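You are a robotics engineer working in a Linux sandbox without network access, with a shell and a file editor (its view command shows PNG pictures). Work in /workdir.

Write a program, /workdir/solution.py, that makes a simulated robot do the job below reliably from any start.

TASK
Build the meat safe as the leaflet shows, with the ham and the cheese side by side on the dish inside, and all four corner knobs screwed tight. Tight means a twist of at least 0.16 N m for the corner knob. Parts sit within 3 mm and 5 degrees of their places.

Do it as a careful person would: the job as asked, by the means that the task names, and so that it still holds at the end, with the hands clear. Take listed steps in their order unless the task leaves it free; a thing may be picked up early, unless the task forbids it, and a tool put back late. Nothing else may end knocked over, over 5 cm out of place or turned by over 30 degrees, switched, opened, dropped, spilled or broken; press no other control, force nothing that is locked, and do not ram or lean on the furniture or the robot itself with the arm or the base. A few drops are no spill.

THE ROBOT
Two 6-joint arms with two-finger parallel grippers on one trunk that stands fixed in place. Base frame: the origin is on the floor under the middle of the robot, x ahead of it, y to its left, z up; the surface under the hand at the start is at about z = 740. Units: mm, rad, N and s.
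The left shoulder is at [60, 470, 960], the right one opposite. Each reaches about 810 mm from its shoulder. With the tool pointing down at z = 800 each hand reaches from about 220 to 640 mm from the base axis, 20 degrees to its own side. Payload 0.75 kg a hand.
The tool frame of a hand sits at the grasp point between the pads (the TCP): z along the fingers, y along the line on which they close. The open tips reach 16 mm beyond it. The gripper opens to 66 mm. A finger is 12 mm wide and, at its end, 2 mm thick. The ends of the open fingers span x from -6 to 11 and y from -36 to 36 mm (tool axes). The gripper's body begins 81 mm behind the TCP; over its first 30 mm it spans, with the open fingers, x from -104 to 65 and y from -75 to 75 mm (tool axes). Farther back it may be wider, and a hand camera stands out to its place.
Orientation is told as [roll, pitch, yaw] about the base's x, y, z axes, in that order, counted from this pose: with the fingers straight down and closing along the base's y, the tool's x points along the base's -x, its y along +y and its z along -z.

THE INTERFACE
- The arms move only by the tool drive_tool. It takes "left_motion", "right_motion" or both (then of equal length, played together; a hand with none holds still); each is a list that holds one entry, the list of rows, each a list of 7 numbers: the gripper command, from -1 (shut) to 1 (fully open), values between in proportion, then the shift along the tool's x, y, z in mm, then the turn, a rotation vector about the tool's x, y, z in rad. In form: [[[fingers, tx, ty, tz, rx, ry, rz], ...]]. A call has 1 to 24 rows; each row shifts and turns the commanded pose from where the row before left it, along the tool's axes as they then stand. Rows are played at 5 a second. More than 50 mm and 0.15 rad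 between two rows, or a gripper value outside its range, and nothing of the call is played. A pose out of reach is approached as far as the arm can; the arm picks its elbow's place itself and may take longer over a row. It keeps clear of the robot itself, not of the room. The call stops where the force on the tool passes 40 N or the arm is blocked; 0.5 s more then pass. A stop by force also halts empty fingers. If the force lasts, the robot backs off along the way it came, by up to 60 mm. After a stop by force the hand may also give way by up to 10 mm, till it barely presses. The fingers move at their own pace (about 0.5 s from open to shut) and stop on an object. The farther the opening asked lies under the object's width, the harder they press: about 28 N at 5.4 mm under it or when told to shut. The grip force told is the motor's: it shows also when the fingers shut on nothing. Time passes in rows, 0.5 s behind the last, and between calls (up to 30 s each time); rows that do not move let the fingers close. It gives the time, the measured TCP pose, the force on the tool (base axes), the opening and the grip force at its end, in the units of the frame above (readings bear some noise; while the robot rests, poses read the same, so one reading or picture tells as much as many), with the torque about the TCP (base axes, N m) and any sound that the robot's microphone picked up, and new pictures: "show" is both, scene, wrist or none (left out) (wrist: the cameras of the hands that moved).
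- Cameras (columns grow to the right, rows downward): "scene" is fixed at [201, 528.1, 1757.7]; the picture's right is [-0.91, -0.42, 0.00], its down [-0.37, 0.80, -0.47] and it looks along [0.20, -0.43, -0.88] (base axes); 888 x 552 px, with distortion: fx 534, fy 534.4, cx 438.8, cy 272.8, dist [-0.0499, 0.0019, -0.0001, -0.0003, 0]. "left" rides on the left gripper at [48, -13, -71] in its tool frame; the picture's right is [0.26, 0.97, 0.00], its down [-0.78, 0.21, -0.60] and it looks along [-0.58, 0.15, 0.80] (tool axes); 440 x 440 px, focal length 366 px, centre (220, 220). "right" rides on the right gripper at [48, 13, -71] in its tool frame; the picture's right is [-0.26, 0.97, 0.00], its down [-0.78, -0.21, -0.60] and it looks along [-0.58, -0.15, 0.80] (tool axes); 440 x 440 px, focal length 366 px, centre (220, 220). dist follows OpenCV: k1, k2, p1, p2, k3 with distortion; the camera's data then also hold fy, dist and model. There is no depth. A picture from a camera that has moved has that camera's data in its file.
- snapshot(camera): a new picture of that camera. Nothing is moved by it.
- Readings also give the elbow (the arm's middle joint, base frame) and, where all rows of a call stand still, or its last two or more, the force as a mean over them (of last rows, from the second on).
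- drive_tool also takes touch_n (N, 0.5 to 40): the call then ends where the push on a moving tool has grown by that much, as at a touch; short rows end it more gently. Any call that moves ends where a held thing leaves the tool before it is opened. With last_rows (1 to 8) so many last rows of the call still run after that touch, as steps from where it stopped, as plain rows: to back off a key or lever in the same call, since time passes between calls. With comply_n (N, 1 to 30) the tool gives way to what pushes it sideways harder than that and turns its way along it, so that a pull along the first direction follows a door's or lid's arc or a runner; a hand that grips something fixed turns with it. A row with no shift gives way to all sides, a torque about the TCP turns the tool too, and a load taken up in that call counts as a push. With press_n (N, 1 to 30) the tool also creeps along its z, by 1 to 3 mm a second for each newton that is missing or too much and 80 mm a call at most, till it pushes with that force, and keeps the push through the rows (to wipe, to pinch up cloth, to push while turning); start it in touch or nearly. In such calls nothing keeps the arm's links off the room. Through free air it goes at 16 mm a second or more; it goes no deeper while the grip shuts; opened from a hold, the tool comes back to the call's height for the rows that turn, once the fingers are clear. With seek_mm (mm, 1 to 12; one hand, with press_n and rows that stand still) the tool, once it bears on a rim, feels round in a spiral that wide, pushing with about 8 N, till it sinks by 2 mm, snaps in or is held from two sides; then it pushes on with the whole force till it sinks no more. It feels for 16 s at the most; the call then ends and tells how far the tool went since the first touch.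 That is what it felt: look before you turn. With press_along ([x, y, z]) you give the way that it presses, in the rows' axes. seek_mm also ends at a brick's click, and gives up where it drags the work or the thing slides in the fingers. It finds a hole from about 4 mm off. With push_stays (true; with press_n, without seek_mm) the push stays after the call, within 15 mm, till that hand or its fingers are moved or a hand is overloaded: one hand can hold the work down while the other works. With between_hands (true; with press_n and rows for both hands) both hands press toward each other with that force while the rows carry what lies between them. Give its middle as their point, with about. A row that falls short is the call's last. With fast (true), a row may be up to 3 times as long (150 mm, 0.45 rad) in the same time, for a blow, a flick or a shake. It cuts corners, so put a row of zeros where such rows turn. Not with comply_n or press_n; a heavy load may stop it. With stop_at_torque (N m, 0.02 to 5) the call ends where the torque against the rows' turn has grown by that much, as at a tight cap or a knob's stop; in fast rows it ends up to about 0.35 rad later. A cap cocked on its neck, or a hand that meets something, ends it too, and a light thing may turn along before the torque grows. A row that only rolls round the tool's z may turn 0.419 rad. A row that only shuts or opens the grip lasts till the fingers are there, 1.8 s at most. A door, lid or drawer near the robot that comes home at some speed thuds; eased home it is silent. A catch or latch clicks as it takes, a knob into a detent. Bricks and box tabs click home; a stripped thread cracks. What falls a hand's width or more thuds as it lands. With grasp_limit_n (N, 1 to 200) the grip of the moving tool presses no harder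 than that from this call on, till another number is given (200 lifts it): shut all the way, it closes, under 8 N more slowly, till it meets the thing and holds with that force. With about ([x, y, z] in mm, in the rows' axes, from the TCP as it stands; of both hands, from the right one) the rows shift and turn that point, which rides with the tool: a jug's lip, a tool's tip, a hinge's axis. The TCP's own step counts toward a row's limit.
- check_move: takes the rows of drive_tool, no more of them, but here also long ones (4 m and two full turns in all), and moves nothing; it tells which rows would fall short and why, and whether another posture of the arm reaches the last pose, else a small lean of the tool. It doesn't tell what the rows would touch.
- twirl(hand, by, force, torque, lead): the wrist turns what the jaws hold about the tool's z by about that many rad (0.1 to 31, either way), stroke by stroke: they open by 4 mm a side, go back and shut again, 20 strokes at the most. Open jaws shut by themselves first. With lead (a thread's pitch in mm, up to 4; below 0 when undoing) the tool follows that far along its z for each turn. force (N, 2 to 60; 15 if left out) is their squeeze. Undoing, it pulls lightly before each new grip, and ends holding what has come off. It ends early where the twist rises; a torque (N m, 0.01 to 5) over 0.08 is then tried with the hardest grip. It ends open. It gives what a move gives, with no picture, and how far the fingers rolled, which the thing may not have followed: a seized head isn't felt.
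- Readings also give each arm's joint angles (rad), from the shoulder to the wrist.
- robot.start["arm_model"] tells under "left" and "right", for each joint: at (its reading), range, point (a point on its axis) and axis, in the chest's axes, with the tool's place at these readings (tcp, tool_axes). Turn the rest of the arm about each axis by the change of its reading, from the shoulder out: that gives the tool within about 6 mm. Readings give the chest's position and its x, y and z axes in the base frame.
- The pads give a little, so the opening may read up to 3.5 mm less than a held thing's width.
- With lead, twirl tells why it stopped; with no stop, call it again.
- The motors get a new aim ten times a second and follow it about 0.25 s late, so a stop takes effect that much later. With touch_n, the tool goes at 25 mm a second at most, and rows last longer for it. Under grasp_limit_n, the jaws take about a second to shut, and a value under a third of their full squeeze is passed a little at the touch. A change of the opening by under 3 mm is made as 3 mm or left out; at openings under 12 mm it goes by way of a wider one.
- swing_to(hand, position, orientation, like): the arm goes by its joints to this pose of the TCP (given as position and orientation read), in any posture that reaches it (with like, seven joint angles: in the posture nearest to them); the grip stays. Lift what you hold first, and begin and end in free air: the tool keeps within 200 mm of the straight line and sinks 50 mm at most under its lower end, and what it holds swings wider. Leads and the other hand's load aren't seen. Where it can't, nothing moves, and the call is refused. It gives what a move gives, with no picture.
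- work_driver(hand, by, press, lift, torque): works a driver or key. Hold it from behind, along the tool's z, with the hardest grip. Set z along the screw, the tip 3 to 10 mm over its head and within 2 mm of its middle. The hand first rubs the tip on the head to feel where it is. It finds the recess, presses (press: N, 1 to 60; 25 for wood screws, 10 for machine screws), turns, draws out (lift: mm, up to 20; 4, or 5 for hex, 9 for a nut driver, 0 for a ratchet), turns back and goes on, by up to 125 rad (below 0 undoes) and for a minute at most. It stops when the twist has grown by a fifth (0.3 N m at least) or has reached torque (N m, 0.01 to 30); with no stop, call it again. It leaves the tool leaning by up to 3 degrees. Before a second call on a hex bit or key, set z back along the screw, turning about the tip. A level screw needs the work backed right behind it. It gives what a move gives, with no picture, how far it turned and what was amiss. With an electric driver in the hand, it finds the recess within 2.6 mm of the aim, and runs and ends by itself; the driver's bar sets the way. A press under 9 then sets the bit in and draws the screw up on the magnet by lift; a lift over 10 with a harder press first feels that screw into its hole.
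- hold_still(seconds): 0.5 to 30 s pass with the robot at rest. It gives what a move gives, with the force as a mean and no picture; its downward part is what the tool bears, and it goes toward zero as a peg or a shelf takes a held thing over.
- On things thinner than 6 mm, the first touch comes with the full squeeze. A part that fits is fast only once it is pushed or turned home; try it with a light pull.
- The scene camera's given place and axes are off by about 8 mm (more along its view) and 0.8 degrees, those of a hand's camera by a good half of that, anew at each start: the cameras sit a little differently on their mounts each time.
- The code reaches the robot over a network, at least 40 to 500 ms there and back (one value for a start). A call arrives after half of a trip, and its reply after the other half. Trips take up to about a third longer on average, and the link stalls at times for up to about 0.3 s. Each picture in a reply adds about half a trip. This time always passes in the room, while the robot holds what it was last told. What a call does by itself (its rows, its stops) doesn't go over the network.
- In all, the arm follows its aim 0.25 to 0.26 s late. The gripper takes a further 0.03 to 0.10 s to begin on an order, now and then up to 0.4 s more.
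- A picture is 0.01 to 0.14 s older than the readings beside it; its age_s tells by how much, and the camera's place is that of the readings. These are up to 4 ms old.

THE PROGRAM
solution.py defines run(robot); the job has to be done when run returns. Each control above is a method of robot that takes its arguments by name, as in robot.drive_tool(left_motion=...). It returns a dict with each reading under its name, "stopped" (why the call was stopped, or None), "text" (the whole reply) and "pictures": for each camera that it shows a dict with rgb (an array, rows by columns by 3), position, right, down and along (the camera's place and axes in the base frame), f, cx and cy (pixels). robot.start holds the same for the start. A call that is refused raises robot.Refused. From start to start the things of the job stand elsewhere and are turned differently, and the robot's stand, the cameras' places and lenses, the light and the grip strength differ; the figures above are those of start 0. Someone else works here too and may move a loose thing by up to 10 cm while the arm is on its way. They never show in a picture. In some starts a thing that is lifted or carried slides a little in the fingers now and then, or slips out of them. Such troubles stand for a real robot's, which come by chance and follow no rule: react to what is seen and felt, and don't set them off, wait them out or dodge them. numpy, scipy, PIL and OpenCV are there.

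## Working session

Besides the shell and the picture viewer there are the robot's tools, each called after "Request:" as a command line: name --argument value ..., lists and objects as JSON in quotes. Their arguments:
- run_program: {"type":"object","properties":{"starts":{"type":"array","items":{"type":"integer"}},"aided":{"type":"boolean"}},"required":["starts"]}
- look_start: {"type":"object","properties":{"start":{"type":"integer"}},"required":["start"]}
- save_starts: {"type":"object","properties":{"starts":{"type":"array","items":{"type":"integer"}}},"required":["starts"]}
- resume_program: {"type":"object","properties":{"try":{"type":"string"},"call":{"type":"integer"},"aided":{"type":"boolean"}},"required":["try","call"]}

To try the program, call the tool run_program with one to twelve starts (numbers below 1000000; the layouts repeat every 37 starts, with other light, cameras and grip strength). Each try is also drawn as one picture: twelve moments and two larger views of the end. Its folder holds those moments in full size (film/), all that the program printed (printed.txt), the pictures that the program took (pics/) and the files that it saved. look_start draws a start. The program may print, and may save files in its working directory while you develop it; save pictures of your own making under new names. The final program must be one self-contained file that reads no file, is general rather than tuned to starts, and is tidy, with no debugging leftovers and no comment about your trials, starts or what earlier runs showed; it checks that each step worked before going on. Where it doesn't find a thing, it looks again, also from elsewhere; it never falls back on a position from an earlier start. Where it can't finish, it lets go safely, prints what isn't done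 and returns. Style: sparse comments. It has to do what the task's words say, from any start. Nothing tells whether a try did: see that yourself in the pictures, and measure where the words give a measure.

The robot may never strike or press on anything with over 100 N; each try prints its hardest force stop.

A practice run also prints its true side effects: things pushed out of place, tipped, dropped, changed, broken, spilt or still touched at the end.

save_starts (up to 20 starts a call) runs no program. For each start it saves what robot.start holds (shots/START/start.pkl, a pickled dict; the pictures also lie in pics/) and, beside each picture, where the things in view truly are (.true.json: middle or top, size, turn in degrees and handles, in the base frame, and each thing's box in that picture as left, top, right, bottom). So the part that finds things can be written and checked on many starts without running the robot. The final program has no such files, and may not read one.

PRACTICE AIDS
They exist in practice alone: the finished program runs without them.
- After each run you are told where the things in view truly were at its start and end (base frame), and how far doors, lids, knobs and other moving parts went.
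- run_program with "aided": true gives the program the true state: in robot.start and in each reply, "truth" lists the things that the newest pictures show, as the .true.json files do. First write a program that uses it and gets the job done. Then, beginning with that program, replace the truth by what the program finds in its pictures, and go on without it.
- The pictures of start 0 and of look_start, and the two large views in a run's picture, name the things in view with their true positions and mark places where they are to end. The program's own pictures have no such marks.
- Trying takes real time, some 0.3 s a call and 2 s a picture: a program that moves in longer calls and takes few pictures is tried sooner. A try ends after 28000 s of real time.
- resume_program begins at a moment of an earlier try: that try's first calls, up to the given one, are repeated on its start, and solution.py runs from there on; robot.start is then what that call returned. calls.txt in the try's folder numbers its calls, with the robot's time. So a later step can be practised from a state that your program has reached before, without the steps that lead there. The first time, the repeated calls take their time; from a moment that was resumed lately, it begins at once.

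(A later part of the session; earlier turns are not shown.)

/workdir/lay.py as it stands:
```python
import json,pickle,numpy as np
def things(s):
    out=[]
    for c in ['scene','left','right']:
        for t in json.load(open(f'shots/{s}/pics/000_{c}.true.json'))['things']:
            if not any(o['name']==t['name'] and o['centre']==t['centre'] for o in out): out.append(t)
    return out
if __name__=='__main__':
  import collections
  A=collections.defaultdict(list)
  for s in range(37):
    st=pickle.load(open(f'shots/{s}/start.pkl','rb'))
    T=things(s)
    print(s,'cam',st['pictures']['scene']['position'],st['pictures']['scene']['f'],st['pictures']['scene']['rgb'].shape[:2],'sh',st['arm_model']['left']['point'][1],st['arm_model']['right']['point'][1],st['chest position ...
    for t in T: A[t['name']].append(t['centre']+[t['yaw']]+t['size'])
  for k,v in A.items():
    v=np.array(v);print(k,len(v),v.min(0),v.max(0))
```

```bash
cd /workdir; cat src/80_handle.py
```

```text
# ---------------------------------------------------------------- taking and putting

def heights(thing, goal):
    """How high the corners of the thing's foot are above their places."""
    return (apply(thing.T, thing.shape.tips) - apply(goal, thing.shape.tips))[:, 2]


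def misfit(thing, goal):
    """How far the thing's foot is from its place: across, upward (mm) and by its turn (rad)."""
    off = untwist(inv(goal) @ thing.T)
    turn = lean_of(inv(goal) @ thing.T) if thing.shape.round else norm(off[3:])
    return norm(off[:2]), heights(thing, goal).max(), turn


class Hands(Bench):
    """Takes parts, passes them from hand to hand and sets them in place."""

    def reach(self, arm, T):
        q = arm.joints(T, -0.02)
        if q is None:
            raise Again(f"the {arm.side} arm cannot reach {T[:3, 3].round()}")
        return q

    def go(self, arm, T):
        """Brings the tool to T, with the idle hand out of its way."""
        other, q = self.other(arm), self.reach(arm, T)
        if not other.held and (gap(arm.body(q), other.body(), 110) < 110 or self.route(arm, q) is None):
            self.park(other)
        self.travel(arm, q)

    def creep(self, arm, T, step=4.0, free=True):
        """Comes to T in short closed-loop steps."""
        start = arm.tool()
        count = int(norm(untwist(inv(start) @ T) * (1, 1, 1, 100, 100, 100)) / step) + 1
        for k in range(1, count + 1):
            arm.follow([self.reach(arm, blend(start, T, k / count))], free=free)

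    def refind(self, thing, views):
        """Refines the place of a thing that stands free, if the newest view still shows it there."""
        before = thing.T
        share = fit(views[-1:], [resting([thing], 3, 0.04, height=0.7)], self.world, WIDE)[0]
        gone, thing.T = share < 0.42 and thing.shown >= 12, before
        note(f'   refind {thing.name} {[v.index for v in views]} share {share:.2f} of {thing.shown}', end=' ')
        if gone:
            raise Again(f"the {thing.name} is not where it was", thing)
        fit(views, [resting([thing], 3, 0.04, height=0.7)], self.world, WIDE)
        note('moved', deg(inv(before) @ thing.T))

    def study(self, views, thing, sigma, frame, starts, seat=None):
        """Fits the thing from several starts, together with its seat's support; gives the share of its edges found."""
        group = [t for t in self.group(seat.support) if t is not thing] if seat and seat.support else []
        riders = [t for t in group[1:] if t not in self.posts + [self.frame]]
        first, best = {t: t.T for t in [thing] + group}, (-1.0, None)
        for start in starts:
            for t in first:
                t.T = first[t]
            thing.T = frame @ twist(start) @ inv(frame) @ thing.T
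            freedoms = [Freedom([thing], sigma, frame)]
            if group:
                freedoms += [resting(group, 1.5, 0.01, height=0.1)]
                freedoms += [Freedom([post], (0.4, 0.4, 0.1, 0.003, 0.003, 0.015)) for post in seat.guides]
            share = fit(views, freedoms, self.world, WIDE, FAIR if seat else STEADY, riders)[0]
            if share > best[0] + 0.02:
                best = share, {t: t.T for t in first}
            if share > 0.82:
                break
        found, shown = sum(t.found for t in group), sum(t.shown for t in group)
        there = shown < 60 or found > 0.3 * shown
        for t, T in (best[1] if best[0] > 0.4 and there else first).items():
            t.T = T
        note(f'   study {thing.name} {[v.index for v in views]} share {best[0]:.2f} of {thing.shown} moved', deg(inv(frame) @ thing.T @ inv(first[thing]) @ frame), *[f'{t.name} {t.found}/{t.shown} {deg(inv(first[t]) @ t.T)[[0, 1, 5]]}' for t in group[:1] + list(seat.guides if seat else [])])
        if not there:
            raise Again(f"the {seat.support.name} is not where it was", seat.support)
        return best[0]

    def measure(self, arm, views, seat=None):
        """Finds how the held thing lies in the fingers, in which it may have slid and swung."""
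        thing = arm.held
        sigma = np.array([4, 1.2, 4, 0.025, 0.06, 0.025]) * np.repeat([1, thing.shape.wobble], 3) + np.repeat([0, thing.doubt], 3)
        slides = [(x, 0, z, 0, turn, 0) for x, z, turn in ((0, 0, 0), (0, 4, 0), (0, 0, 0.05), (0, 0, -0.05), (4, 0, 0), (-4, 0, 0),
                                                          (0, 8, 0), (0, -4, 0), (0, 0, 0.12), (0, 0, -0.12))]
        share = self.study(views, thing, sigma, arm.tool(), [s for s in slides if abs(s[4]) <= 2 * sigma[4]], seat)
        if share < 0.62 and len(views) > 1:
            swings = np.arange(-20, 21) * 0.035 * (thing.shape.wobble == 1)
            motions = scan(views, [thing], arm.tool() @ pose(R=rot_x(np.pi / 2)), 18, np.unique(swings), 3, 6)
            slides = [untwist(inv(arm.tool()) @ motion @ arm.tool()) for motion in [np.eye(4)] + motions]
            share = self.study(views, thing, sigma, arm.tool(), slides, seat)
        thing.grip = inv(arm.tool()) @ thing.T
        return share

    def take_hold(self, arm, thing, grasp):
        """Shuts the fingers on the thing, which squares itself to the pads as far as friction lets it."""
        shape = thing.shape
        arm.jaws(0, shape.force, rest=10 if shape.force < 8 else 6)
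        note(f'   shut {arm.width:.1f} miss', deg(inv(thing.T @ grasp.entry) @ arm.tool()))
        if not max(shape.width - 4.5, 1.2) < arm.width < shape.width + 3 + 70 * grasp.doubt:
            arm.jaws(shape.opening)
            arm.move(behind(arm.tool()), step=12)
            raise Again(f"the {thing.name} was not between the fingers", thing)
        off = untwist(inv(thing.T @ grasp.entry) @ arm.tool()) * (1, 0, 1, 0, 1, 0)
        thing.grip, thing.doubt, thing.on = inv(grasp.pose @ twist(off)), grasp.doubt, None
        arm.held = thing

    def pick(self, arm, thing, grasp):
        """Takes the thing up; where the grasp is a poor one, only draws it nearer if that helps."""
        arm.opening = thing.shape.opening
        self.go(arm, behind(thing.T @ grasp.entry))
        views = []
        for back in (34, 13):
            views.append(self.look(arm))
            self.refind(thing, views)
            arm.move(behind(thing.T @ grasp.entry, back), step=8)
        self.refind(thing, views + [self.look(arm)])
        thing.origin = Seat(thing.on, inv(thing.on.T) @ thing.T if thing.on else thing.T, TENON * (thing in self.posts + self.panels and bool(thing.on)))
        self.creep(arm, thing.T @ grasp.entry)
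        self.take_hold(arm, thing, grasp)
        start, stood = arm.tool(), thing.origin.goal()
        end = drag_plan(self, arm, stood) if grasp.doubt and not thing.origin.support else None
        if end is not None:
            note('   DRAG', show(stood), show(end))
            arm.move(end @ inv(stood) @ start, step=5, free=False)
            self.let_go(arm)
            thing.T = end
            return self.locate(thing)
        arm.move(raised(start, 16), step=4, free=False)
        arm.move(raised(start, thing.shape.rise), step=8)
        self.measure(arm, [self.look(arm)])

    def sweep_in(self, thing):
        """Sweeps a thing that lies out of reach nearer with an edge of the top frame."""
        arm, frame = self.nearest_arm(thing.T[:3, 3]), self.frame
        plan = sweep_plan(self, arm, frame, thing)
        if plan is None:
            raise Failed(f"the {thing.name} is out of reach")
        grasp, way, end = plan
        note('SWEEP IN', grasp.pose[:3, 3], 'tilt', np.arccos(-grasp.pose[2, 2]), show(way[0]), show(way[-1]), show(end))
        if not arm.held:
            self.pick(arm, frame, grasp)
        tool = lambda T: T @ inv(frame.grip)
        self.go(arm, tool(raised(way[0], 45)))
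        self.measure(arm, [self.look(arm)])
        self.creep(arm, tool(way[0]), 8)
        thing.T = end
        arm.move(*map(tool, [*way[1:], way[-2], raised(way[-2], 45)]), step=6, free=False)
        self.install([frame], [frame.origin])
        self.locate(thing)

    def hand_over(self, plan):
        giver, taker, thing, second = plan.arm, self.other(plan.arm), plan.thing, plan.second.pose
        self.go(giver, plan.meeting @ inv(thing.grip))
        taker.opening = thing.shape.opening
        self.travel(taker, self.reach(taker, behind(thing.T @ second)))
        views = [self.look(taker), self.look(giver)]
        self.measure(giver, views)
        taker.move(behind(thing.T @ second, 30), step=10)
        self.measure(giver, views + [self.look(taker)])
        taker.move(behind(thing.T @ second, 12), step=6)
        self.creep(taker, thing.T @ second)
        self.take_hold(taker, thing, plan.second)
        giver.held = None
        giver.jaws(thing.shape.opening, rest=4)
        giver.move(behind(giver.tool()), step=8, free=False)
        self.measure(taker, [self.look(taker), self.look(giver)])

    def lower(self, arm, goal, height, free=False):
        """One step to height above goal; gives how far above that the held thing stays, and its worst miss across."""
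        thing = arm.held
        arm.follow([self.reach(arm, raised(goal, height) @ inv(thing.grip))], free=free)
        miss = apply(thing.T, thing.shape.tips) - apply(goal, thing.shape.tips)
        note(f'{height:.0f}:{miss[:, 2].mean() - height:+.1f}({norm(miss[:, :2], axis=1).max():.1f})', end=' ')
        return miss[:, 2].mean() - height, norm(miss[:, :2], axis=1).max()

    def line_up(self, arm, goal, depth):
        """Brings the held thing to just above its fit; False if something is in the way."""
        arm.move(raised(goal, max(depth + 9, heights(arm.held, goal).min())) @ inv(arm.held.grip), step=8)
        for _ in range(4):
            if self.lower(arm, goal, depth + 9, free=True)[0] > -3:
                break
        blocked = 0
        for step in range(9):
            short, across = self.lower(arm, goal, depth + max(4, 6 - step), free=not blocked)
            blocked = (blocked + 1) * (short > 2.5)
            if blocked == 3 or step and across < 0.75 + 0.1 * step:
                break
        return blocked < 3

    def enter(self, arm, seat, goal):
        """Starts the held thing into its fit. One that catches by an end swings in the fingers unfelt, so long fits get a look."""
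        depth = seat.depth
        if not any(height + self.lower(arm, goal, height)[0] < depth - 2 for height in (depth - 3.5, depth - 4.5)):
            return False
        if depth > 20:
            self.lower(arm, goal, depth - 8)
            self.measure(arm, [self.look(self.other(arm)), self.look(arm)], seat)
            note('   entered', heights(arm.held, goal) - depth, end=' ')
            return heights(arm.held, goal).max() < depth - 2.5
        return True

    def insert(self, arm, seat, goal):
        """Lowers the held thing into its fit; False where it comes to a stop short of its place."""
        if not self.line_up(arm, goal, seat.depth) or seat.depth and not self.enter(arm, seat, goal):
            note(arm.force)
            return False
        height = min(seat.depth - 3.5, heights(arm.held, goal).mean()) if seat.depth else 4
        while True:
            height = max(-2, height - np.clip(height / 4, 4, 12))
            short, across = self.lower(arm, goal, height)
            if short > 7 or across > 7 or height + short < 0.8 or height == -2:
                note(arm.force)
                return height + short < (2.8 if seat.depth else 4.5)

    def slide_in(self, arm, goal, depth):
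        """For a shallow recess: dips a corner by the hand into it and draws that corner against the walls."""
        grip = inv(arm.held.grip)[:2, 3]
        corner = np.where(np.abs(grip) > 12, np.sign(grip), self.rng.choice((-1, 1)))
        way = lambda far: goal @ pose((*far * corner, 0))
        if not self.line_up(arm, way(-2.2), depth):
            return False
        for far in np.arange(-2.2, 8.5, 1.3):
            self.lower(arm, way(far), 0)
            if (apply(inv(goal), arm.held.T[:3, 3])[:2] * corner).min() > 0.4:
                break
        note(arm.force)
        return True

    def let_go(self, arm):
        thing, arm.held = arm.held, None
        arm.jaws(thing.shape.width + 10, rest=4)
        start = arm.tool()
        arm.move(behind(start, 20), step=5, free=False)
        arm.move(behind(start), step=14)

    def sits(self, thing, seat, views):
        """Whether the views show the thing in its seat. A deep fit leaves it little play, so that is tried first."""
        believed, tight = thing.T, 0.0
        if seat.depth and not seat.shallow:
            thing.T = seat.goal()
            tight = self.study(views, thing, (0.7, 0.7, 0.3, 0.003, 0.003, 0.015), thing.T, [np.zeros(6)], seat)
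            believed, thing.T = thing.T, believed
        share = self.study(views, thing, np.array([2, 2, 2, 0.025, 0.025, 0.03]) * np.repeat([1, thing.shape.wobble], 3), thing.T, [np.zeros(6)], seat)
        if tight > max(share - 0.06, 0.4):
            thing.T, share = believed, tight
        across, up, turn = misfit(thing, seat.goal())
        note(f'   sits? across {across:.1f} up {up:.1f} turn {57 * turn:.1f}')
        return share > 0.4 and across < (4 if seat.depth else 2.6) and up < seat.height_limit and turn < rad(4)

    def lift(self, arm, height):
        """Raises the tool by height, or as far as the arm reaches."""
        goals = (raised(arm.tool(), z) for z in np.arange(height, 0, -4))
        for goal in itertools.islice((T for T in goals if arm.line(arm.q, T, 5)), 1):
            arm.move(goal, step=5, free=False)

    def put(self, arm, seat):
        """Sets the held thing into the seat while the other hand watches, and lets go once it is seen to sit."""
        thing, other, tips = arm.held, self.other(arm), arm.held.shape.tips
        aside = np.zeros(3)
        if seat.depth == POST_HEIGHT:  # A panel waits beside its line, clear of the studs.
            aside = 24 * seat.goal()[:3, 1] * np.sign(seat.goal()[:3, 1] @ (arm.shoulder - seat.goal()[:3, 3]))
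        hover = lambda: shifted(seat.goal(), aside + (seat.depth + HOVER) * UP) @ inv(thing.grip)
        self.go(arm, hover())
        last = seat.goal() @ inv(thing.grip)
        arm.reserved = np.concatenate([arm.body(self.reach(arm, T), thing.shape.opening) for T in (last, behind(last))])
        watched, unsure = [], False
        for attempt in range(12):
            if attempt % 4 == 0 or unsure:
                points = np.vstack([apply(thing.T, tips), apply(raised(seat.goal(), seat.depth + 1), tips)])
                watched = self.observe([other], points, 170 + 0.6 * np.ptp(points, axis=0).max(), 0.6, 2, watched[-1:])
            else:
                watched = [self.look(other)]
            unsure = self.measure(arm, watched + [self.look(arm)], seat) < 0.4 and thing.shown > 40
            search = rot_z(2.4 * attempt)[:, 0] * (attempt % 2) * min(0.25 * (attempt - 1), 1.6)
            note('   try', attempt, end=' ')
            if unsure:
                continue
            if aside.any():
                arm.move(hover(), step=8)
            if seat.shallow:
                if self.slide_in(arm, seat.goal(), seat.depth):
                    break
            elif self.insert(arm, seat, shifted(seat.goal(), search)):
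                down = self.sits(thing, seat, [self.look(other), self.look(arm)])
                thing.grip = inv(arm.tool()) @ thing.T
                if down:
                    break
            self.lift(arm, max(8, seat.depth + 12 - heights(thing, seat.goal()).min()))
            if aside.any() and heights(thing, seat.goal()).mean() > seat.depth:
                arm.move(shifted(arm.tool(), aside), step=8, free=False)
        else:
            raise Again(f"the {thing.name} does not go in")
        self.let_go(arm)
        arm.reserved, thing.on = boxes(), seat.support
        views = [self.look(arm), self.look(other)]
        if seat.shallow:
            views += self.observe(self.arms, apply(raised(thing.T, 18), tips), 260, 0.55, 2, views)
        return self.sits(thing, seat, views)

    def withdraw(self, arm):
        """Brings a hand back into free air after a trouble, with its load if it still has it."""
        arm.reserved = boxes()
        self.call("hold_still", seconds=0.5)
        if arm.held and arm.width < max(arm.held.shape.width - 5, 1.2):
            thing, arm.held = arm.held, None
            thing.T = thing.shape.on_table(*thing.T[:2, 3], yaw_of(thing.T))
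        arm.sync()
        for way in (raised(arm.tool(), 25), behind(arm.tool(), 40))[::1 if arm.held else -1]:
            if gap(arm.body(), self.obstacles(arm)) < 12 and arm.line(arm.q, way, 8):
                arm.move(way, step=8, free=False)
                break

    def locate(self, thing):
        """Searches for a thing that is not where it was, together with what it stands on or bears."""
        group = self.group(thing.on or thing)
        turns, step = [0] if thing.shape.round else rad(np.arange(-60, 61, 6)), 4 if thing in self.knobs else 6
        if len(group) > 1:
            seen = group if group[0] is not self.base else [self.frame] if self.frame in group else [self.base]
            views = self.find(seen, np.mean([t.T[:2, 3] for t in seen], axis=0), 130, rad(np.arange(-30, 31, 5)), 6, 340,
                              riders=[t for t in group if t not in seen])
            with suppress(Failed):
                return thing in seen + [self.base] or self.find([thing], thing.T[:2, 3], 25, turns, step, 250, views)
        thing.on, spot = None, thing.T[:2, 3]
        try:
            views = self.find([thing], spot, 130, turns, step, 340, matcher=match_fallen)
        except Failed:
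            views = self.find([thing], spot, 330, turns, step, 430, matcher=match_fallen)
        if thing.shape.falls:
            close = self.observe(self.free_arms(), surface([thing]), 240 if thing in self.posts else 170, 0.9, 2)
            match_fallen(close or views, [thing], thing.T[:2, 3], 30, turns, 3, self.world)
            if thing in self.posts:
                self.orient(thing, close + views)
        note('   located', thing.name, show(thing.T))

    def clearings(self, thing, lying=False):
        """Free places on the table between the thing and the nearer shoulder, to stand it on or to lay it crosswise."""
        shape, places = thing.shape, []
        ahead, others = self.nearest_arm(thing.T[:3, 3]).heading(thing.T[:3, 3]), self.scenery(thing)[2:]
        for far, aside in [(0, 0), *itertools.product((55, 110, 170), (0, 0.7, -0.7, 1.7, -1.7))]:
            x, y = thing.T[:2, 3] - far * rot_z(ahead + aside)[:2, 0]
            if lying:
                places += [shape.on_table(x, y, ahead + turn, SIDEWAYS) @ flat(0, 0, 0, roll) for turn in QUARTERS[1::2]
                           for roll in (ALL_ROUND if shape.round else QUARTERS)]
            elif thing not in self.posts + self.panels:
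                places += [shape.on_table(x, y, yaw) for yaw in ALL_ROUND[::2]]
        return [Seat(None, T) for T in places if T[0, 3] > self.base.T[0, 3] - 40 and gap(moved(T, shape.solid), others) > 15]

    def plans(self, things, seats, stopovers, handover):
        """Plans for the next move of one of the things, the more direct first."""
        thing = things[0]
        holders = [arm for arm in self.arms if arm.held is thing]
        yield choose(self, things, seats, stopovers + [thing.origin] * len(holders), handover)
        if lean_of(thing.T) > 1 and not holders:
            yield choose(self, [thing], stopovers + self.clearings(thing))
            yield choose(self, [thing], self.clearings(thing, lying=True))
        yield choose(self, [thing], seats, self.clearings(thing))
        if holders and handover:
            yield regrasp_plan(self, holders[0])
        if holders:
            yield choose(self, [thing], [thing.origin], handover=handover)

    def recover(self, thing):
        for arm in self.arms:
            self.withdraw(arm)
        if all(arm.held is not thing for arm in self.arms):
            self.locate(thing)

    def carry_out(self, plan):
        """Whether the thing has come to the plan's seat. After a grasp of doubtful outcome the rest is planned anew."""
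        arm = plan.arm
        note('PLAN', plan.thing.name, plan.arm.side, round(plan.cost, 1), 'tilt', round(57 * np.arccos(-plan.grasp.pose[2, 2])), plan.grasp.pose[:3, 3], 'lean' * (not np.allclose(plan.grasp.pose, plan.grasp.pose if plan.grasp.entry is None else plan.grasp.entry)), 'handover' if plan.second else '', 'to', plan.seat and show(plan.seat.place), 'call', CALLS[0])
        if not arm.held:
            self.pick(arm, plan.thing, plan.grasp)
            if plan.grasp.doubt:
                return False
        if plan.second:
            self.hand_over(plan)
            arm = self.other(arm)
        return bool(plan.seat) and self.put(arm, plan.seat)

    def install(self, things, seats, stopovers=list, handover=False, fetch=None):
        """Brings one of the things to one of the seats, and tells which; fetch helps where it is out of reach."""
        lost = None
        for _ in range(16):
            try:
                if lost:
                    self.recover(lost)
                thing, lost = things[0], None
                plan = next((p for p in self.plans(things, seats, stopovers(), handover) if p.arm), None)
                if plan:
                    things = [plan.thing]
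                    if self.carry_out(plan) and plan.seat in seats:
                        return plan.thing
                elif fetch and len(self.free_arms()) == 2 and not thing.on:
                    fetch(thing)
                else:
                    raise Failed(f"the {thing.name} is out of reach")
            except Again as trouble:
                note('TROUBLE', trouble)
                lost = trouble.lost or lost or things[0]
        raise Failed(f"the {things[0].name} is not in its place")

    def set_down(self, arm):
        """Lowers the held thing till it rests on whatever is below, and lets go."""
        row = [-1.0, *map(float, -10 * arm.tool()[2, :3]), 0, 0, 0]
        self.call("drive_tool", **{arm.side + "_motion": [[row] * 24]}, touch_n=12)
        arm.lose_sync()
        self.let_go(arm)

    def clear(self):
        """Puts back what the hands still hold, and takes them out of the way."""
        for arm in self.arms:
            with suppress(Failed):
                self.withdraw(arm)
                if arm.held:
                    self.install([arm.held], [arm.held.origin], handover=True)
        for arm in self.arms:
            with suppress(Failed):
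                if arm.held:
                    self.set_down(arm)
                self.park(arm)
```

```bash
cd /workdir; cat src/dev.py exp6.py exp14.py off.py t3.py final.py mk.sh sub.py
```

```text
# ---------------------------------------------------------------- dev
import pickle, time, os, io, sys, traceback
np.set_printoptions(suppress=True, precision=2, linewidth=170)
LOG = open('log.txt', 'w')
def note(*a, **k): print(*a, **k, file=LOG, flush=True)
def deg(T): return untwist(T) * (1, 1, 1, 57.3, 57.3, 57.3)
VIEWS = []
CALLS = [0]
LAST = {}
_call = Rig.call
def call(self, control, **a):
    r = _call(self, control, **a)
    CALLS[0] += 1
    LAST['reply'] = r
    if r.get('stopped'): note('   STOP', CALLS[0], control, r['stopped'])
    return r
Rig.call = call
_look = Rig.look
def look(self, arm):
    v = _look(self, arm)
    names = [f.name for f in traceback.extract_stack()[:-1] if f.name not in ('observe', 'run', '<module>', 'wrapped')]
    VIEWS.append(dict(rgb=v.rgb, T=v.T, side=arm.side, q=arm.q.copy(), tag='/'.join(names[-2:]), call=CALLS[0], truth=LAST['reply'].get('truth'),
                      hands=[(a.tool(), a.width) for a in self.arms], mount=arm.mount, errors=arm.errors.copy(), blockers=v.blockers,
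                      things=[(t.name, t.shape.solid[0, 0, 4], t.T.copy()) for t in self.world]))
    v.index = len(VIEWS) - 1
    return v
Rig.look = look
SERVO = []
_follow = Arm.follow
def follow(self, way, rest=0, free=True):
    rec = dict(side=self.side, q0=self.q.copy(), cmd0=self.cmd.copy(), way=np.array(way), rest=rest, free=free, held=self.held and self.held.name, synced=self.synced, bias=self.bias.copy(), band=self.band.copy(),
               who=traceback.extract_stack()[-2].name, call=CALLS[0])
    _follow(self, way, rest, free)
    SERVO.append(dict(rec, q=self.q.copy(), cmd=self.cmd.copy(), force=self.force.copy()))
Arm.follow = follow
def dump():
    pickle.dump(SERVO, open('servo.pkl', 'wb'))
    pickle.dump(VIEWS, open('views.pkl', 'wb'))
def show(T): return f"{T[:3,3].round(1)} yaw {np.degrees(yaw_of(T)):.1f} lean {np.degrees(lean_of(T)):.1f}"
class _P(pickle.Pickler):
    def persistent_id(self, o):
        if isinstance(o, type) and globals().get(o.__name__) is o: return o.__name__
        if o is LAST.get('robot'): return 'ROBOT'
class _U(pickle.Unpickler):
    def persistent_load(self, k): return LAST.get('robot') if k == 'ROBOT' else globals()[k]
def save(job, name):
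    _P(open(f'ck_{name}.pkl', 'wb')).dump((job, CALLS[0])); note(f'CHECKPOINT {name} call {CALLS[0]} cpu {time.process_time():.0f}')
def restore(path):
    LAST['robot0'] = type('R', (), dict(start=pickle.load(open('/workdir/shots/0/start.pkl', 'rb'))))
    job, CALLS[0] = _U(open(path, 'rb')).load()
    for k, v in Job(LAST['robot0']).__dict__.items(): job.__dict__.setdefault(k, v)
    for name in ('dish', 'ham', 'cheese', 'frame', 'lid'): getattr(job, name).shape = globals()[name + '_shape']()
    for k in job.knobs: k.shape = knob_shape()
    for k in job.posts: k.shape = post_shape()
    if os.path.exists(os.path.dirname(path) + '/leaflet.npy'): job.keep_out = moved(np.load(os.path.dirname(path) + '/leaflet.npy') @ LEAFLET, boxes(((0, -212, -150), (310, 212, 0))))
    for t in job.world:
        t.__dict__.setdefault('doubt', 0.0); t.__dict__.setdefault('origin', None); t.shape.__dict__.setdefault('girth', None); t.shape.__dict__.setdefault('rough', 0.0); t.shape.grasps = [Grasp(*g) for g in getattr(t.shape, 'grasps', [])]
        t.shape.__dict__.setdefault('wobble', 1.0); t.shape.__dict__.setdefault('falls', ())
    return job

def steps(robot, todo, ck=None):
    LAST['robot'] = robot
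    job = restore(ck) if ck else Job(robot)
    try:
        if ck:
            job.call('hold_still', seconds=0.5)
            for a in job.arms: a.lose_sync()
        for step in todo:
            getattr(job, step[0])(*step[1:])
            save(job, '_'.join(map(str, step)))
        job.clear()
        print('DONE calls', CALLS[0])
    except Failed as e: print('FAILED', step, e); note('FAILED', e); traceback.print_exc(file=LOG); LOG.flush(); job.clear()
    finally:
        dump()
ALL = [('survey',), ('set_dish',), ('set_ham',), ('set_cheese',), ('set_post', 2), ('set_post', 3), ('set_post', 1), ('set_post', 0),
       ('set_panel', 3), ('set_panel', 2), ('set_panel', 0), ('set_panel', 1), ('set_frame',), ('set_knob', 3), ('set_knob', 2), ('set_knob', 0), ('set_knob', 1), ('set_lid',)]

def run(robot):
    steps(robot, ALL)

def run(robot):
    steps(robot, ALL[2:4], '/workdir/runs/030_start17/ck_set_dish.pkl')
# offline helpers: loads src and wraps saved views
import glob, pickle, sys, numpy as np, cv2
from vw import sheet, load
for f in sorted(glob.glob('src/[1-8]*.py')): exec(compile(open(f).read(), f, 'exec'))
np.set_printoptions(suppress=True, precision=2, linewidth=170)
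def view(d):
    v = View.__new__(View)
    v.rgb, v.q, v.T, v.d = d['rgb'], d['q'], d['T'].copy(), d
    v.f, v.centre, v.size = 365.5, np.array([219.5, 219.5]), np.array([440, 440])
    v.image = cv2.GaussianBlur(v.rgb.astype(np.float32), (0, 0), 0.7)
    v.blockers = d.get('blockers', boxes()); v.carried = {}
    T, w = d['hands'][0 if d['side'] == 'left' else 1]
    v.free = np.ones(v.rgb.shape[:2], np.uint8)
    for side in (-1, 1):
        cv2.fillConvexPoly(v.free, cv2.convexHull(v.project(apply(T, (FINGER_OUTLINE + (0, w / 2, 0)) * (1, side, 1)))[0].astype(np.int32)), 0)
    return v
def views(run): return [view(d) for d in load(run)]
def draw(v, things, world=None, scale=2, crop=None, mask=False, T=None):
    im = cv2.resize(v.rgb, None, fx=scale, fy=scale, interpolation=cv2.INTER_CUBIC)
    if mask:
        for c in cv2.findContours(cv2.resize(1 - v.free, None, fx=scale, fy=scale), cv2.RETR_LIST, cv2.CHAIN_APPROX_SIMPLE)[0]: cv2.polylines(im, [c], True, (255, 0, 255), 1)
    for t in things:
        if t.T is None: continue
        p, uv, n, w = outline(v, t, t.T, v.T if T is None else T, np.concatenate([opaque(things if world is None else world), v.blockers]))
        for u, ok in zip(uv, v.shows(uv)):
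            if ok: cv2.circle(im, tuple(np.round(((u + 0.5) * scale - 0.5) * 16).astype(int)), 14, (0, 255, 255), -1, cv2.LINE_AA, 4)
    if crop is not None:
        x, y, w, h = crop; im = im[int(y * scale):int((y + h) * scale), int(x * scale):int((x + w) * scale)]
    return np.ascontiguousarray(im)
def around(v, p, half):
    u = v.project(np.array(p, float))[0]
    x, y = np.clip(u - half, 0, 440 - 2 * half).astype(int)
    return (x, y, 2 * half, 2 * half)
def show(T): return f"{T[:3,3].round(1)} yaw {np.degrees(yaw_of(T)):.1f} lean {np.degrees(lean_of(T)):.1f}"
def tri(obs):
    A = np.zeros((3, 3)); b = np.zeros(3)
    for v, uv in obs:
        d = v.T[:3, :3] @ np.r_[(np.array(uv) - v.centre) / v.f, 1]; d /= norm(d)
        P = np.eye(3) - np.outer(d, d); A += P; b += P @ v.T[:3, 3]
    return np.linalg.solve(A, b)
def tr(v, name): return [t for t in v.d['truth'] if name in t['name']]
class FakeRobot:
    def __init__(self, s): self.start = pickle.load(open(f'shots/{s}/start.pkl', 'rb'))
def rigfor(s): return Rig(FakeRobot(s))
def attach(rig, V):
    for v in V:
        v.arm = rig.left if v.d['side'] == 'left' else rig.right
        v.T = v.arm.tool(v.q) @ v.arm.mount
exec(open('src/dev.py').read().split('class _P')[1].join(['class _P','']).split('def save')[0])
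LAST={}; CALLS=[0]
def restore(path):
    return _U(open(path,'rb')).load()[0]
note=print
def deg(T): return untwist(T) * (1, 1, 1, 57.3, 57.3, 57.3)
from off import *
from lay import things
import time
def setup(s):
    j=Job(FakeRobot(s)); T=things(s); g=lambda n:[t for t in T if n in t['name']]
    P=lambda t,z:flat(t['centre'][0],t['centre'][1],z,rad(t['yaw']))
    j.base.T=P(g('safe base')[0],768.6)
    if j.base.T[1,0]<0: j.base.T=j.base.T@flat(0,0,0,np.pi)
    j.world=[j.base]
    for th,n,z in ((j.dish,'dish',740),(j.ham,'ham',740),(j.cheese,'cheese',740),(j.frame,'frame',752),(j.lid,'lid',746)):
        th.T=P(g(n)[0],z); j.world.append(th)
    posts=sorted(g('corner post'),key=lambda t:t['centre'][0])
    for th,t in zip(j.posts,posts): th.T=P(t,762); j.world.append(th)
    pn=sorted(g('panel'),key=lambda t:t['centre'][1])
    for th,t in zip(j.panels,pn): th.T=P(t,748); j.world.append(th)
    d=j.posts[-1].T[:3,3]-j.posts[0].T[:3,3]
    j.post_rack.shape=rack_shape(115,25,RACK_TOP); j.post_rack.T=flat(*np.mean([p.T[:2,3] for p in j.posts],0),740,np.arctan2(d[1],d[0]))
    j.panel_rack.T=flat(*np.mean([p.T[:2,3] for p in j.panels],0),740,yaw_of(j.panels[0].T)); j.world+=[j.post_rack,j.panel_rack]
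    x,y=j.base.T[:2,3]
    j.keep_out = moved(pose((x+305,y, TABLE), rot_y(-np.pi / 4)), boxes(((0, -215, -200), (400, 215, 0))))
    for arm in j.arms:
        side = np.sign(arm.shoulder[1]); arm.q=arm.joints(hand((290, 430 * side, 1090), -0.2 * side))
    return j
def desc(p):
    if not p.arm: return '--NONE--'
    tl=lambda G:np.degrees(np.arccos(-G[2,2]))*(1 if G[2,0]<=0 else -1)
    return f"{p.arm.side[0]}{tl(p.grasp.pose):+03.0f}"+('L' if not np.allclose(p.grasp.pose,p.grasp.entry) else '')+(f">{tl(p.second.pose):+03.0f}" if p.meeting is not None else '')+f" {p.cost:3.1f}"
def fake_install(j,out):
    def install(things,seats,stopovers=lambda:(),handover=False):
        txt=''
        for _ in range(3):
            p=choose(j,things,seats,stopovers(),handover); txt+=desc(p); th=p.thing or things[0]
            if not p.arm: txt+=f"{th.name}{[round(norm(th.T[:2,3]-a.shoulder[:2])) for a in j.arms]}y{np.degrees(yaw_of(th.T)):.0f}"
            seat=p.seat or seats[0]; th.T=seat.goal(); th.on=seat.support; things=[th]
            if seat in seats: break
            txt+='+'
        out.append(txt); return th
    j.install=install
if __name__=='__main__':
  for s in eval(sys.argv[1]):
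    j=setup(s); t0=time.time(); out=[]; fake_install(j,out)
    j.set_dish(); j.set_ham(); j.set_cheese()
    if len(sys.argv)>2:
        for k in (2,3,1,0): j.set_post(k)
        for k in (3,2,0,1): j.set_panel(k)
        j.set_frame()
    print(f'{s:2d}',j.base.T[:2,3],'|'.join(out),f'{time.time()-t0:.0f}s',flush=True)
# builds the final solution.py (no dev code)
import glob, re, ast
s=''.join(open(f).read() for f in sorted(glob.glob('src/[1-9]*.py')))
out=[l for l in s.split('\n') if not re.match(r'\s*(note\(|self\.misses = |n = len\(twists\))', l)]
s='\n'.join(out)
ast.parse(s)
for w in ('note(','CALLS','LAST','deg(','show(','.index for'): assert w not in s,w
open('solution.py','w').write(s)
print(len(out),'lines; longest',max(map(len,out)))
#!/bin/bash
cd /workdir; cat src/[1-9]*.py src/dev.py $1 > solution.py; python3 -c "import ast;ast.parse(open('solution.py').read())"
def sub(f,*pairs):
    s=open(f).read()
    for a,b in pairs:
        assert a in s,(f,a)
        s=s.replace(a,b)
    open(f,'w').write(s)
def between(f,a,b,new):
    s=open(f).read(); i=s.index(a); j=s.index(b,i) if b else len(s)
    open(f,'w').write(s[:i]+new+s[j:])
```

```bash
cd /workdir; sed -i 's/def install(things,seats,stopovers=lambda:(),handover=False):/def install(things,seats,stopovers=lambda:(),handover=False,fetch=None):/' t3.py; (timeout 550 python3 t3.py "range(0,19)" 1 > o1.txt 2>&1 &) ; timeout 550 python3 t3.py "range(19,37)" 1 > o2.txt 2>&1; sleep 5; cat o1.txt o2.txt
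```

```text
 0 [375.  69.] l+20 2.3|r+31L 7.1+l+11 0.6|r+11 0.2|l+34 1.4|l+00 0.0|l+00 0.8|l+00 0.0|l-20 0.6|l+46>-20 6.2|l+00 0.0|l+00 0.0|r+20 0.9 4s
 1 [359.  56.] l+11 0.9|r+20L 3.3|r+11 0.1|l+34 1.5|l+00 0.0|l+20 0.3|l+00 0.0|l+11 0.8|l+52>-11 6.9|l+00 0.0|l+00 0.0|r+20 1.5 3s
 2 [369.  53.] l+11 1.1|r+16L 4.4|r+20 0.3|l+40 1.6|l+00 0.0|l+20 0.2|l+00 0.0|l-20 1.1|l-34>-11 7.4|l+00 0.0|l+00 0.0|r+20 1.3 2s
 3 [387. -38.] r+20L 3.2|r+29 1.9|r+00 0.1|r+40 2.0|l+11 0.1|l+29 2.1|l+00 0.0|l-29 2.3|l+46>-20 6.2|l-11 0.5|l+11 0.8|r+00 0.5 3s
 4 [398.  64.] l+20 2.4|r-29 5.0+l+00 0.4|r+20 0.2|l+40 1.6|l+00 0.0|l+11 0.1|l+00 0.0|l-20 1.0|l+46>-20 6.1|l+00 0.0|l+00 0.0|r+20 1.0 5s
 5 [369. -42.] r+11L 2.4|r+00 0.8|r+00 0.1|l+00 3.3+r+20 0.3|l+11 0.2|l+40 1.6|l+11 0.1|l-40 3.3|l-29>+29 7.1|l-11 0.4|l+11 0.6|r+00 0.5 4s
 6 [367.  94.] l+00 0.7|r+40 5.6+l+00 0.7|r+20 0.2|l-20 1.2|l+00 0.0|l+00 0.6|l+20 0.3|l+20 0.4|l+20 1.3|l+00 0.0|l+00 0.0|r+20 1.5 4s
 7 [401.  52.] l+11 1.9|r+30L 8.1+l+11 0.6|r+20 0.2|l+40 1.8|l+00 0.0|l+20 1.2|l+00 0.0|l-20 1.1|l-29>+34 6.7|l+00 0.0|l+00 0.1|r+20 0.9 5s
 8 [374. -49.] l+29L 3.8|r+20 1.0|r+11 0.1|r+52 2.9|l+11 0.1|l+34 1.9|l+00 0.0|l-34 2.7|l+40>-20 6.1|l+11 0.5|l+11 0.8|r+00 0.5 3s
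 9 [479. -91.] r+29 4.3|r+11 0.6|r+00 0.1|r+40 2.4|r+46 2.6|l+20 3.5+r+11 0.2|l+29 1.8|l-20>+40 8.1|l+34>-29 6.3|l+29>-40 7.2|l-34 2.8|r+00 0.5 3s
10 [391. -47.] r+20L 2.8|r+11 0.8|r+00 0.1|l+00 3.1+r+11 0.1|l+20 0.2|l+40 1.6|l+00 0.0|l-40 3.0|l+34>-29 6.1|l+11 0.5|l-20 0.9|r+00 0.5 4s
11 [396.  -5.] l+11L 2.5|r+20 1.1|r+00 0.0|l+52 3.2|l+11 0.1|l+29 1.4|l+00 0.0|l-34 2.1|l+34>-29 5.7|l+00 0.3|l+11 0.4|r+11 0.7 4s
12 [416.  -1.] r+34L 3.6|r+20 1.5|r+11 0.1|l+00 3.5+r+29 0.5|l+11 0.1|l+29 1.7|l+00 0.0|l-29 2.6|l+29>-20 7.3|l+00 0.3|l+11 0.6|r+11 0.7 4s
13 [362.  60.] l+00 1.0|r+17L 3.1|r+29 0.6|l+34 1.4|l+00 0.0|l+00 1.2|l+00 0.0|l-20 0.6|l-40>-11 6.3|l+00 0.0|l+00 0.0|r-29 1.5 2s
14 [393. -45.] r+34 3.2|r+11 0.6|r+11 0.1|r+40 1.8|l+20 0.5|l+34 1.5|l+00 0.0|l+40 4.3|l+46>-20 5.8|l+11 0.5|l-20 0.7|r+00 0.5 4s
15 [413.  53.] l+11L 3.0|r-40 7.4+l+11 0.6|r+20 0.2|l+40 2.2|l+11 0.1|l-11 0.5|l+11 0.1|l-29 1.9|l+40>-20 6.6|l+00 0.0|l+00 0.1|r+20 1.1 5s
16 [424.  -7.] r-29L 3.6|r+34 3.0|r+11 0.1|l+00 3.5+r+29 0.5|l+11 0.2|l+34 1.4|l+00 0.0|l-34 4.1|l+34>-29 6.4|l-11 0.4|l-20 0.6|r+11 0.7 4s
17 [431. 105.] l+29 2.2|--NONE--ham[788, 740]y16|r+29 0.6|l+34 1.5|l+00 0.0|l+00 1.0|l+20 0.2|l+11 0.9|l+29>-40 7.4|l+00 0.0|l+00 0.0|r-34 2.4 3s
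19 [442.   7.] l+29 3.6|r+29 2.2|r+20 0.2|l+00 3.8+r+34 0.8|l+11 0.2|l+29 1.7|l+00 0.0|l-40 2.6|l+46>-20 5.8|l-11 0.5|l-20 0.6|r+11 0.8 5s
20 [380. -35.] r+11L 2.7|r+11 0.6|r+29 1.7|r+52 2.7|l+11 0.1|l+34 1.5|l+11 0.1|l-29 1.9|l+46>-20 5.8|l-11 0.4|l+20 0.6|r+00 0.5 3s
21 [380.  57.] l+29 1.8|r+40L 6.2+l+11 0.6|r+11 0.1|l+34 1.8|l+00 0.0|l+11 0.1|l+00 0.0|l-20 1.3|l+52>-11 6.4|l+00 0.0|l+00 0.0|r+20 1.2 5s
22 [376. 104.] l+00 0.5|r+29 4.6+l+11 0.6|r+20 0.2|l-20 1.3|l+00 0.0|l+00 0.1|l+11 0.1|l+11 0.4|l+11 0.8|l+00 0.0|l+00 0.0|r+20 1.7 6s
23 [368.  56.] l+11L 2.5|r+21L 2.2|r+29 0.8|l+29 1.4|l+00 0.0|l+11 0.2|l+00 0.0|l+11 0.5|l-40>-11 6.7|l+00 0.0|l+00 0.0|r+11 0.9 2s
24 [395. -46.] r+29 2.6|r+20 0.9|r+11 0.1|r+40 1.7|l+20 0.6|l+29 2.0|l+00 0.0|l+34>-29 6.2|l+29>-20 7.3|l+11 0.5|l+11 0.8|r+00 0.5 4s
25 [378. -47.] r+20 2.3|r+20 0.9|r+20 0.2|r+40 1.9|l+11 0.1|l+34 0.9|l+00 0.0|l-34 2.1|l+46>-20 5.8|l+11 0.5|l+11 0.8|r+00 0.5 4s
26 [379.  90.] l+00 0.7|r+29L 6.2+l+00 0.7|r+46 2.9|l+29 1.3|l+00 0.0|l+11 0.1|l+00 0.0|l+11 0.4|l-29 1.9|l+00 0.0|l+00 0.0|r+20 1.3 4s
27 [404.  55.] l+11 1.6|r+30L 3.5|r+11 0.1|l+40 2.0|l+00 0.0|l-11 0.4|l+00 0.0|l-20 1.5|l+46>-20 5.8|l+00 0.0|l+00 0.0|r+20 1.0 2s
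28 [357.  51.] l+11 1.5|r+34 5.3+l+11 0.6|r+20 0.2|l+34 1.5|l+00 0.0|l+20 0.4|l+00 0.0|l+20 0.5|l+46>-20 5.6|l+00 0.0|l+00 0.0|r+20 0.9 6s
29 [ 460. -110.] r+20L 4.2|r+20 1.5|r+11 0.1|r+46 2.7|r+40 1.5|l+20 3.3+r+11 0.1|l+29 0.9|l+34>-29 5.3|l+46>-20 5.6|l-40 2.7|l-40 2.6|r+00 0.5 4s
30 [360. -40.] r+11 1.5|r+00 0.5|r+00 0.1|r+34 1.4|l+00 0.3|l+29 2.2|l+00 0.0|l-29 1.6|l+46>-20 5.6|l+00 0.2|l+11 0.8|r+00 0.6 3s
31 [461.  71.] l+11L 2.7|--NONE--ham[853, 724]y6|r+29 0.6|l+46 2.8|l-11 0.4|l+20 0.2|l+00 0.0|l-34 2.1|l+34>-29 5.8|l+00 0.1|l+11 0.2|r-34 1.7 3s
32 [431.  19.] r+20L 5.2|r+17L 3.3|r+20 0.2|l+29 3.7+r+20 0.2|l+11 0.1|l+29 1.5|l+00 0.0|l-34 2.9|l+34>-29 7.0|l+00 0.3|l+20 0.4|r+20 0.9 4s
33 [391. -44.] r+29 3.0|r+11 0.6|r+11 0.1|r+40 1.7|l+11 0.6|l+29 2.0|l+00 0.0|l-40 3.1|l+46>-20 6.1|l+11 0.5|l+11 0.8|r+00 0.5 4s
34 [453. -98.] r+20 1.8|r+00 0.5|r+29 0.8|r+34 1.7|r+34 1.8|l+20 3.3+r+11 0.1|l+40 5.9+r+11 0.1|l+34>-29 6.1|l+46>-20 6.1|l-34 3.3|l-29 3.0|r+00 0.5 4s
35 [402.  16.] l+00L 2.9|r+17L 3.1|r+11 0.1|l+46 2.6|l+00 0.2|l+20 1.4|l+00 0.0|l+20 2.1|l-29>+34 7.1|l+00 0.0|l+11 0.4|r+11 0.7 3s
36 [379.   7.] r+20 2.6|r+20 1.4|r+11 0.1|l+46 3.2|l+11 0.3|l-11 0.9|l+00 0.0|l-34 2.7|l+46>-20 7.0|l+00 0.1|l+11 0.2|r+11 0.7 4s
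```

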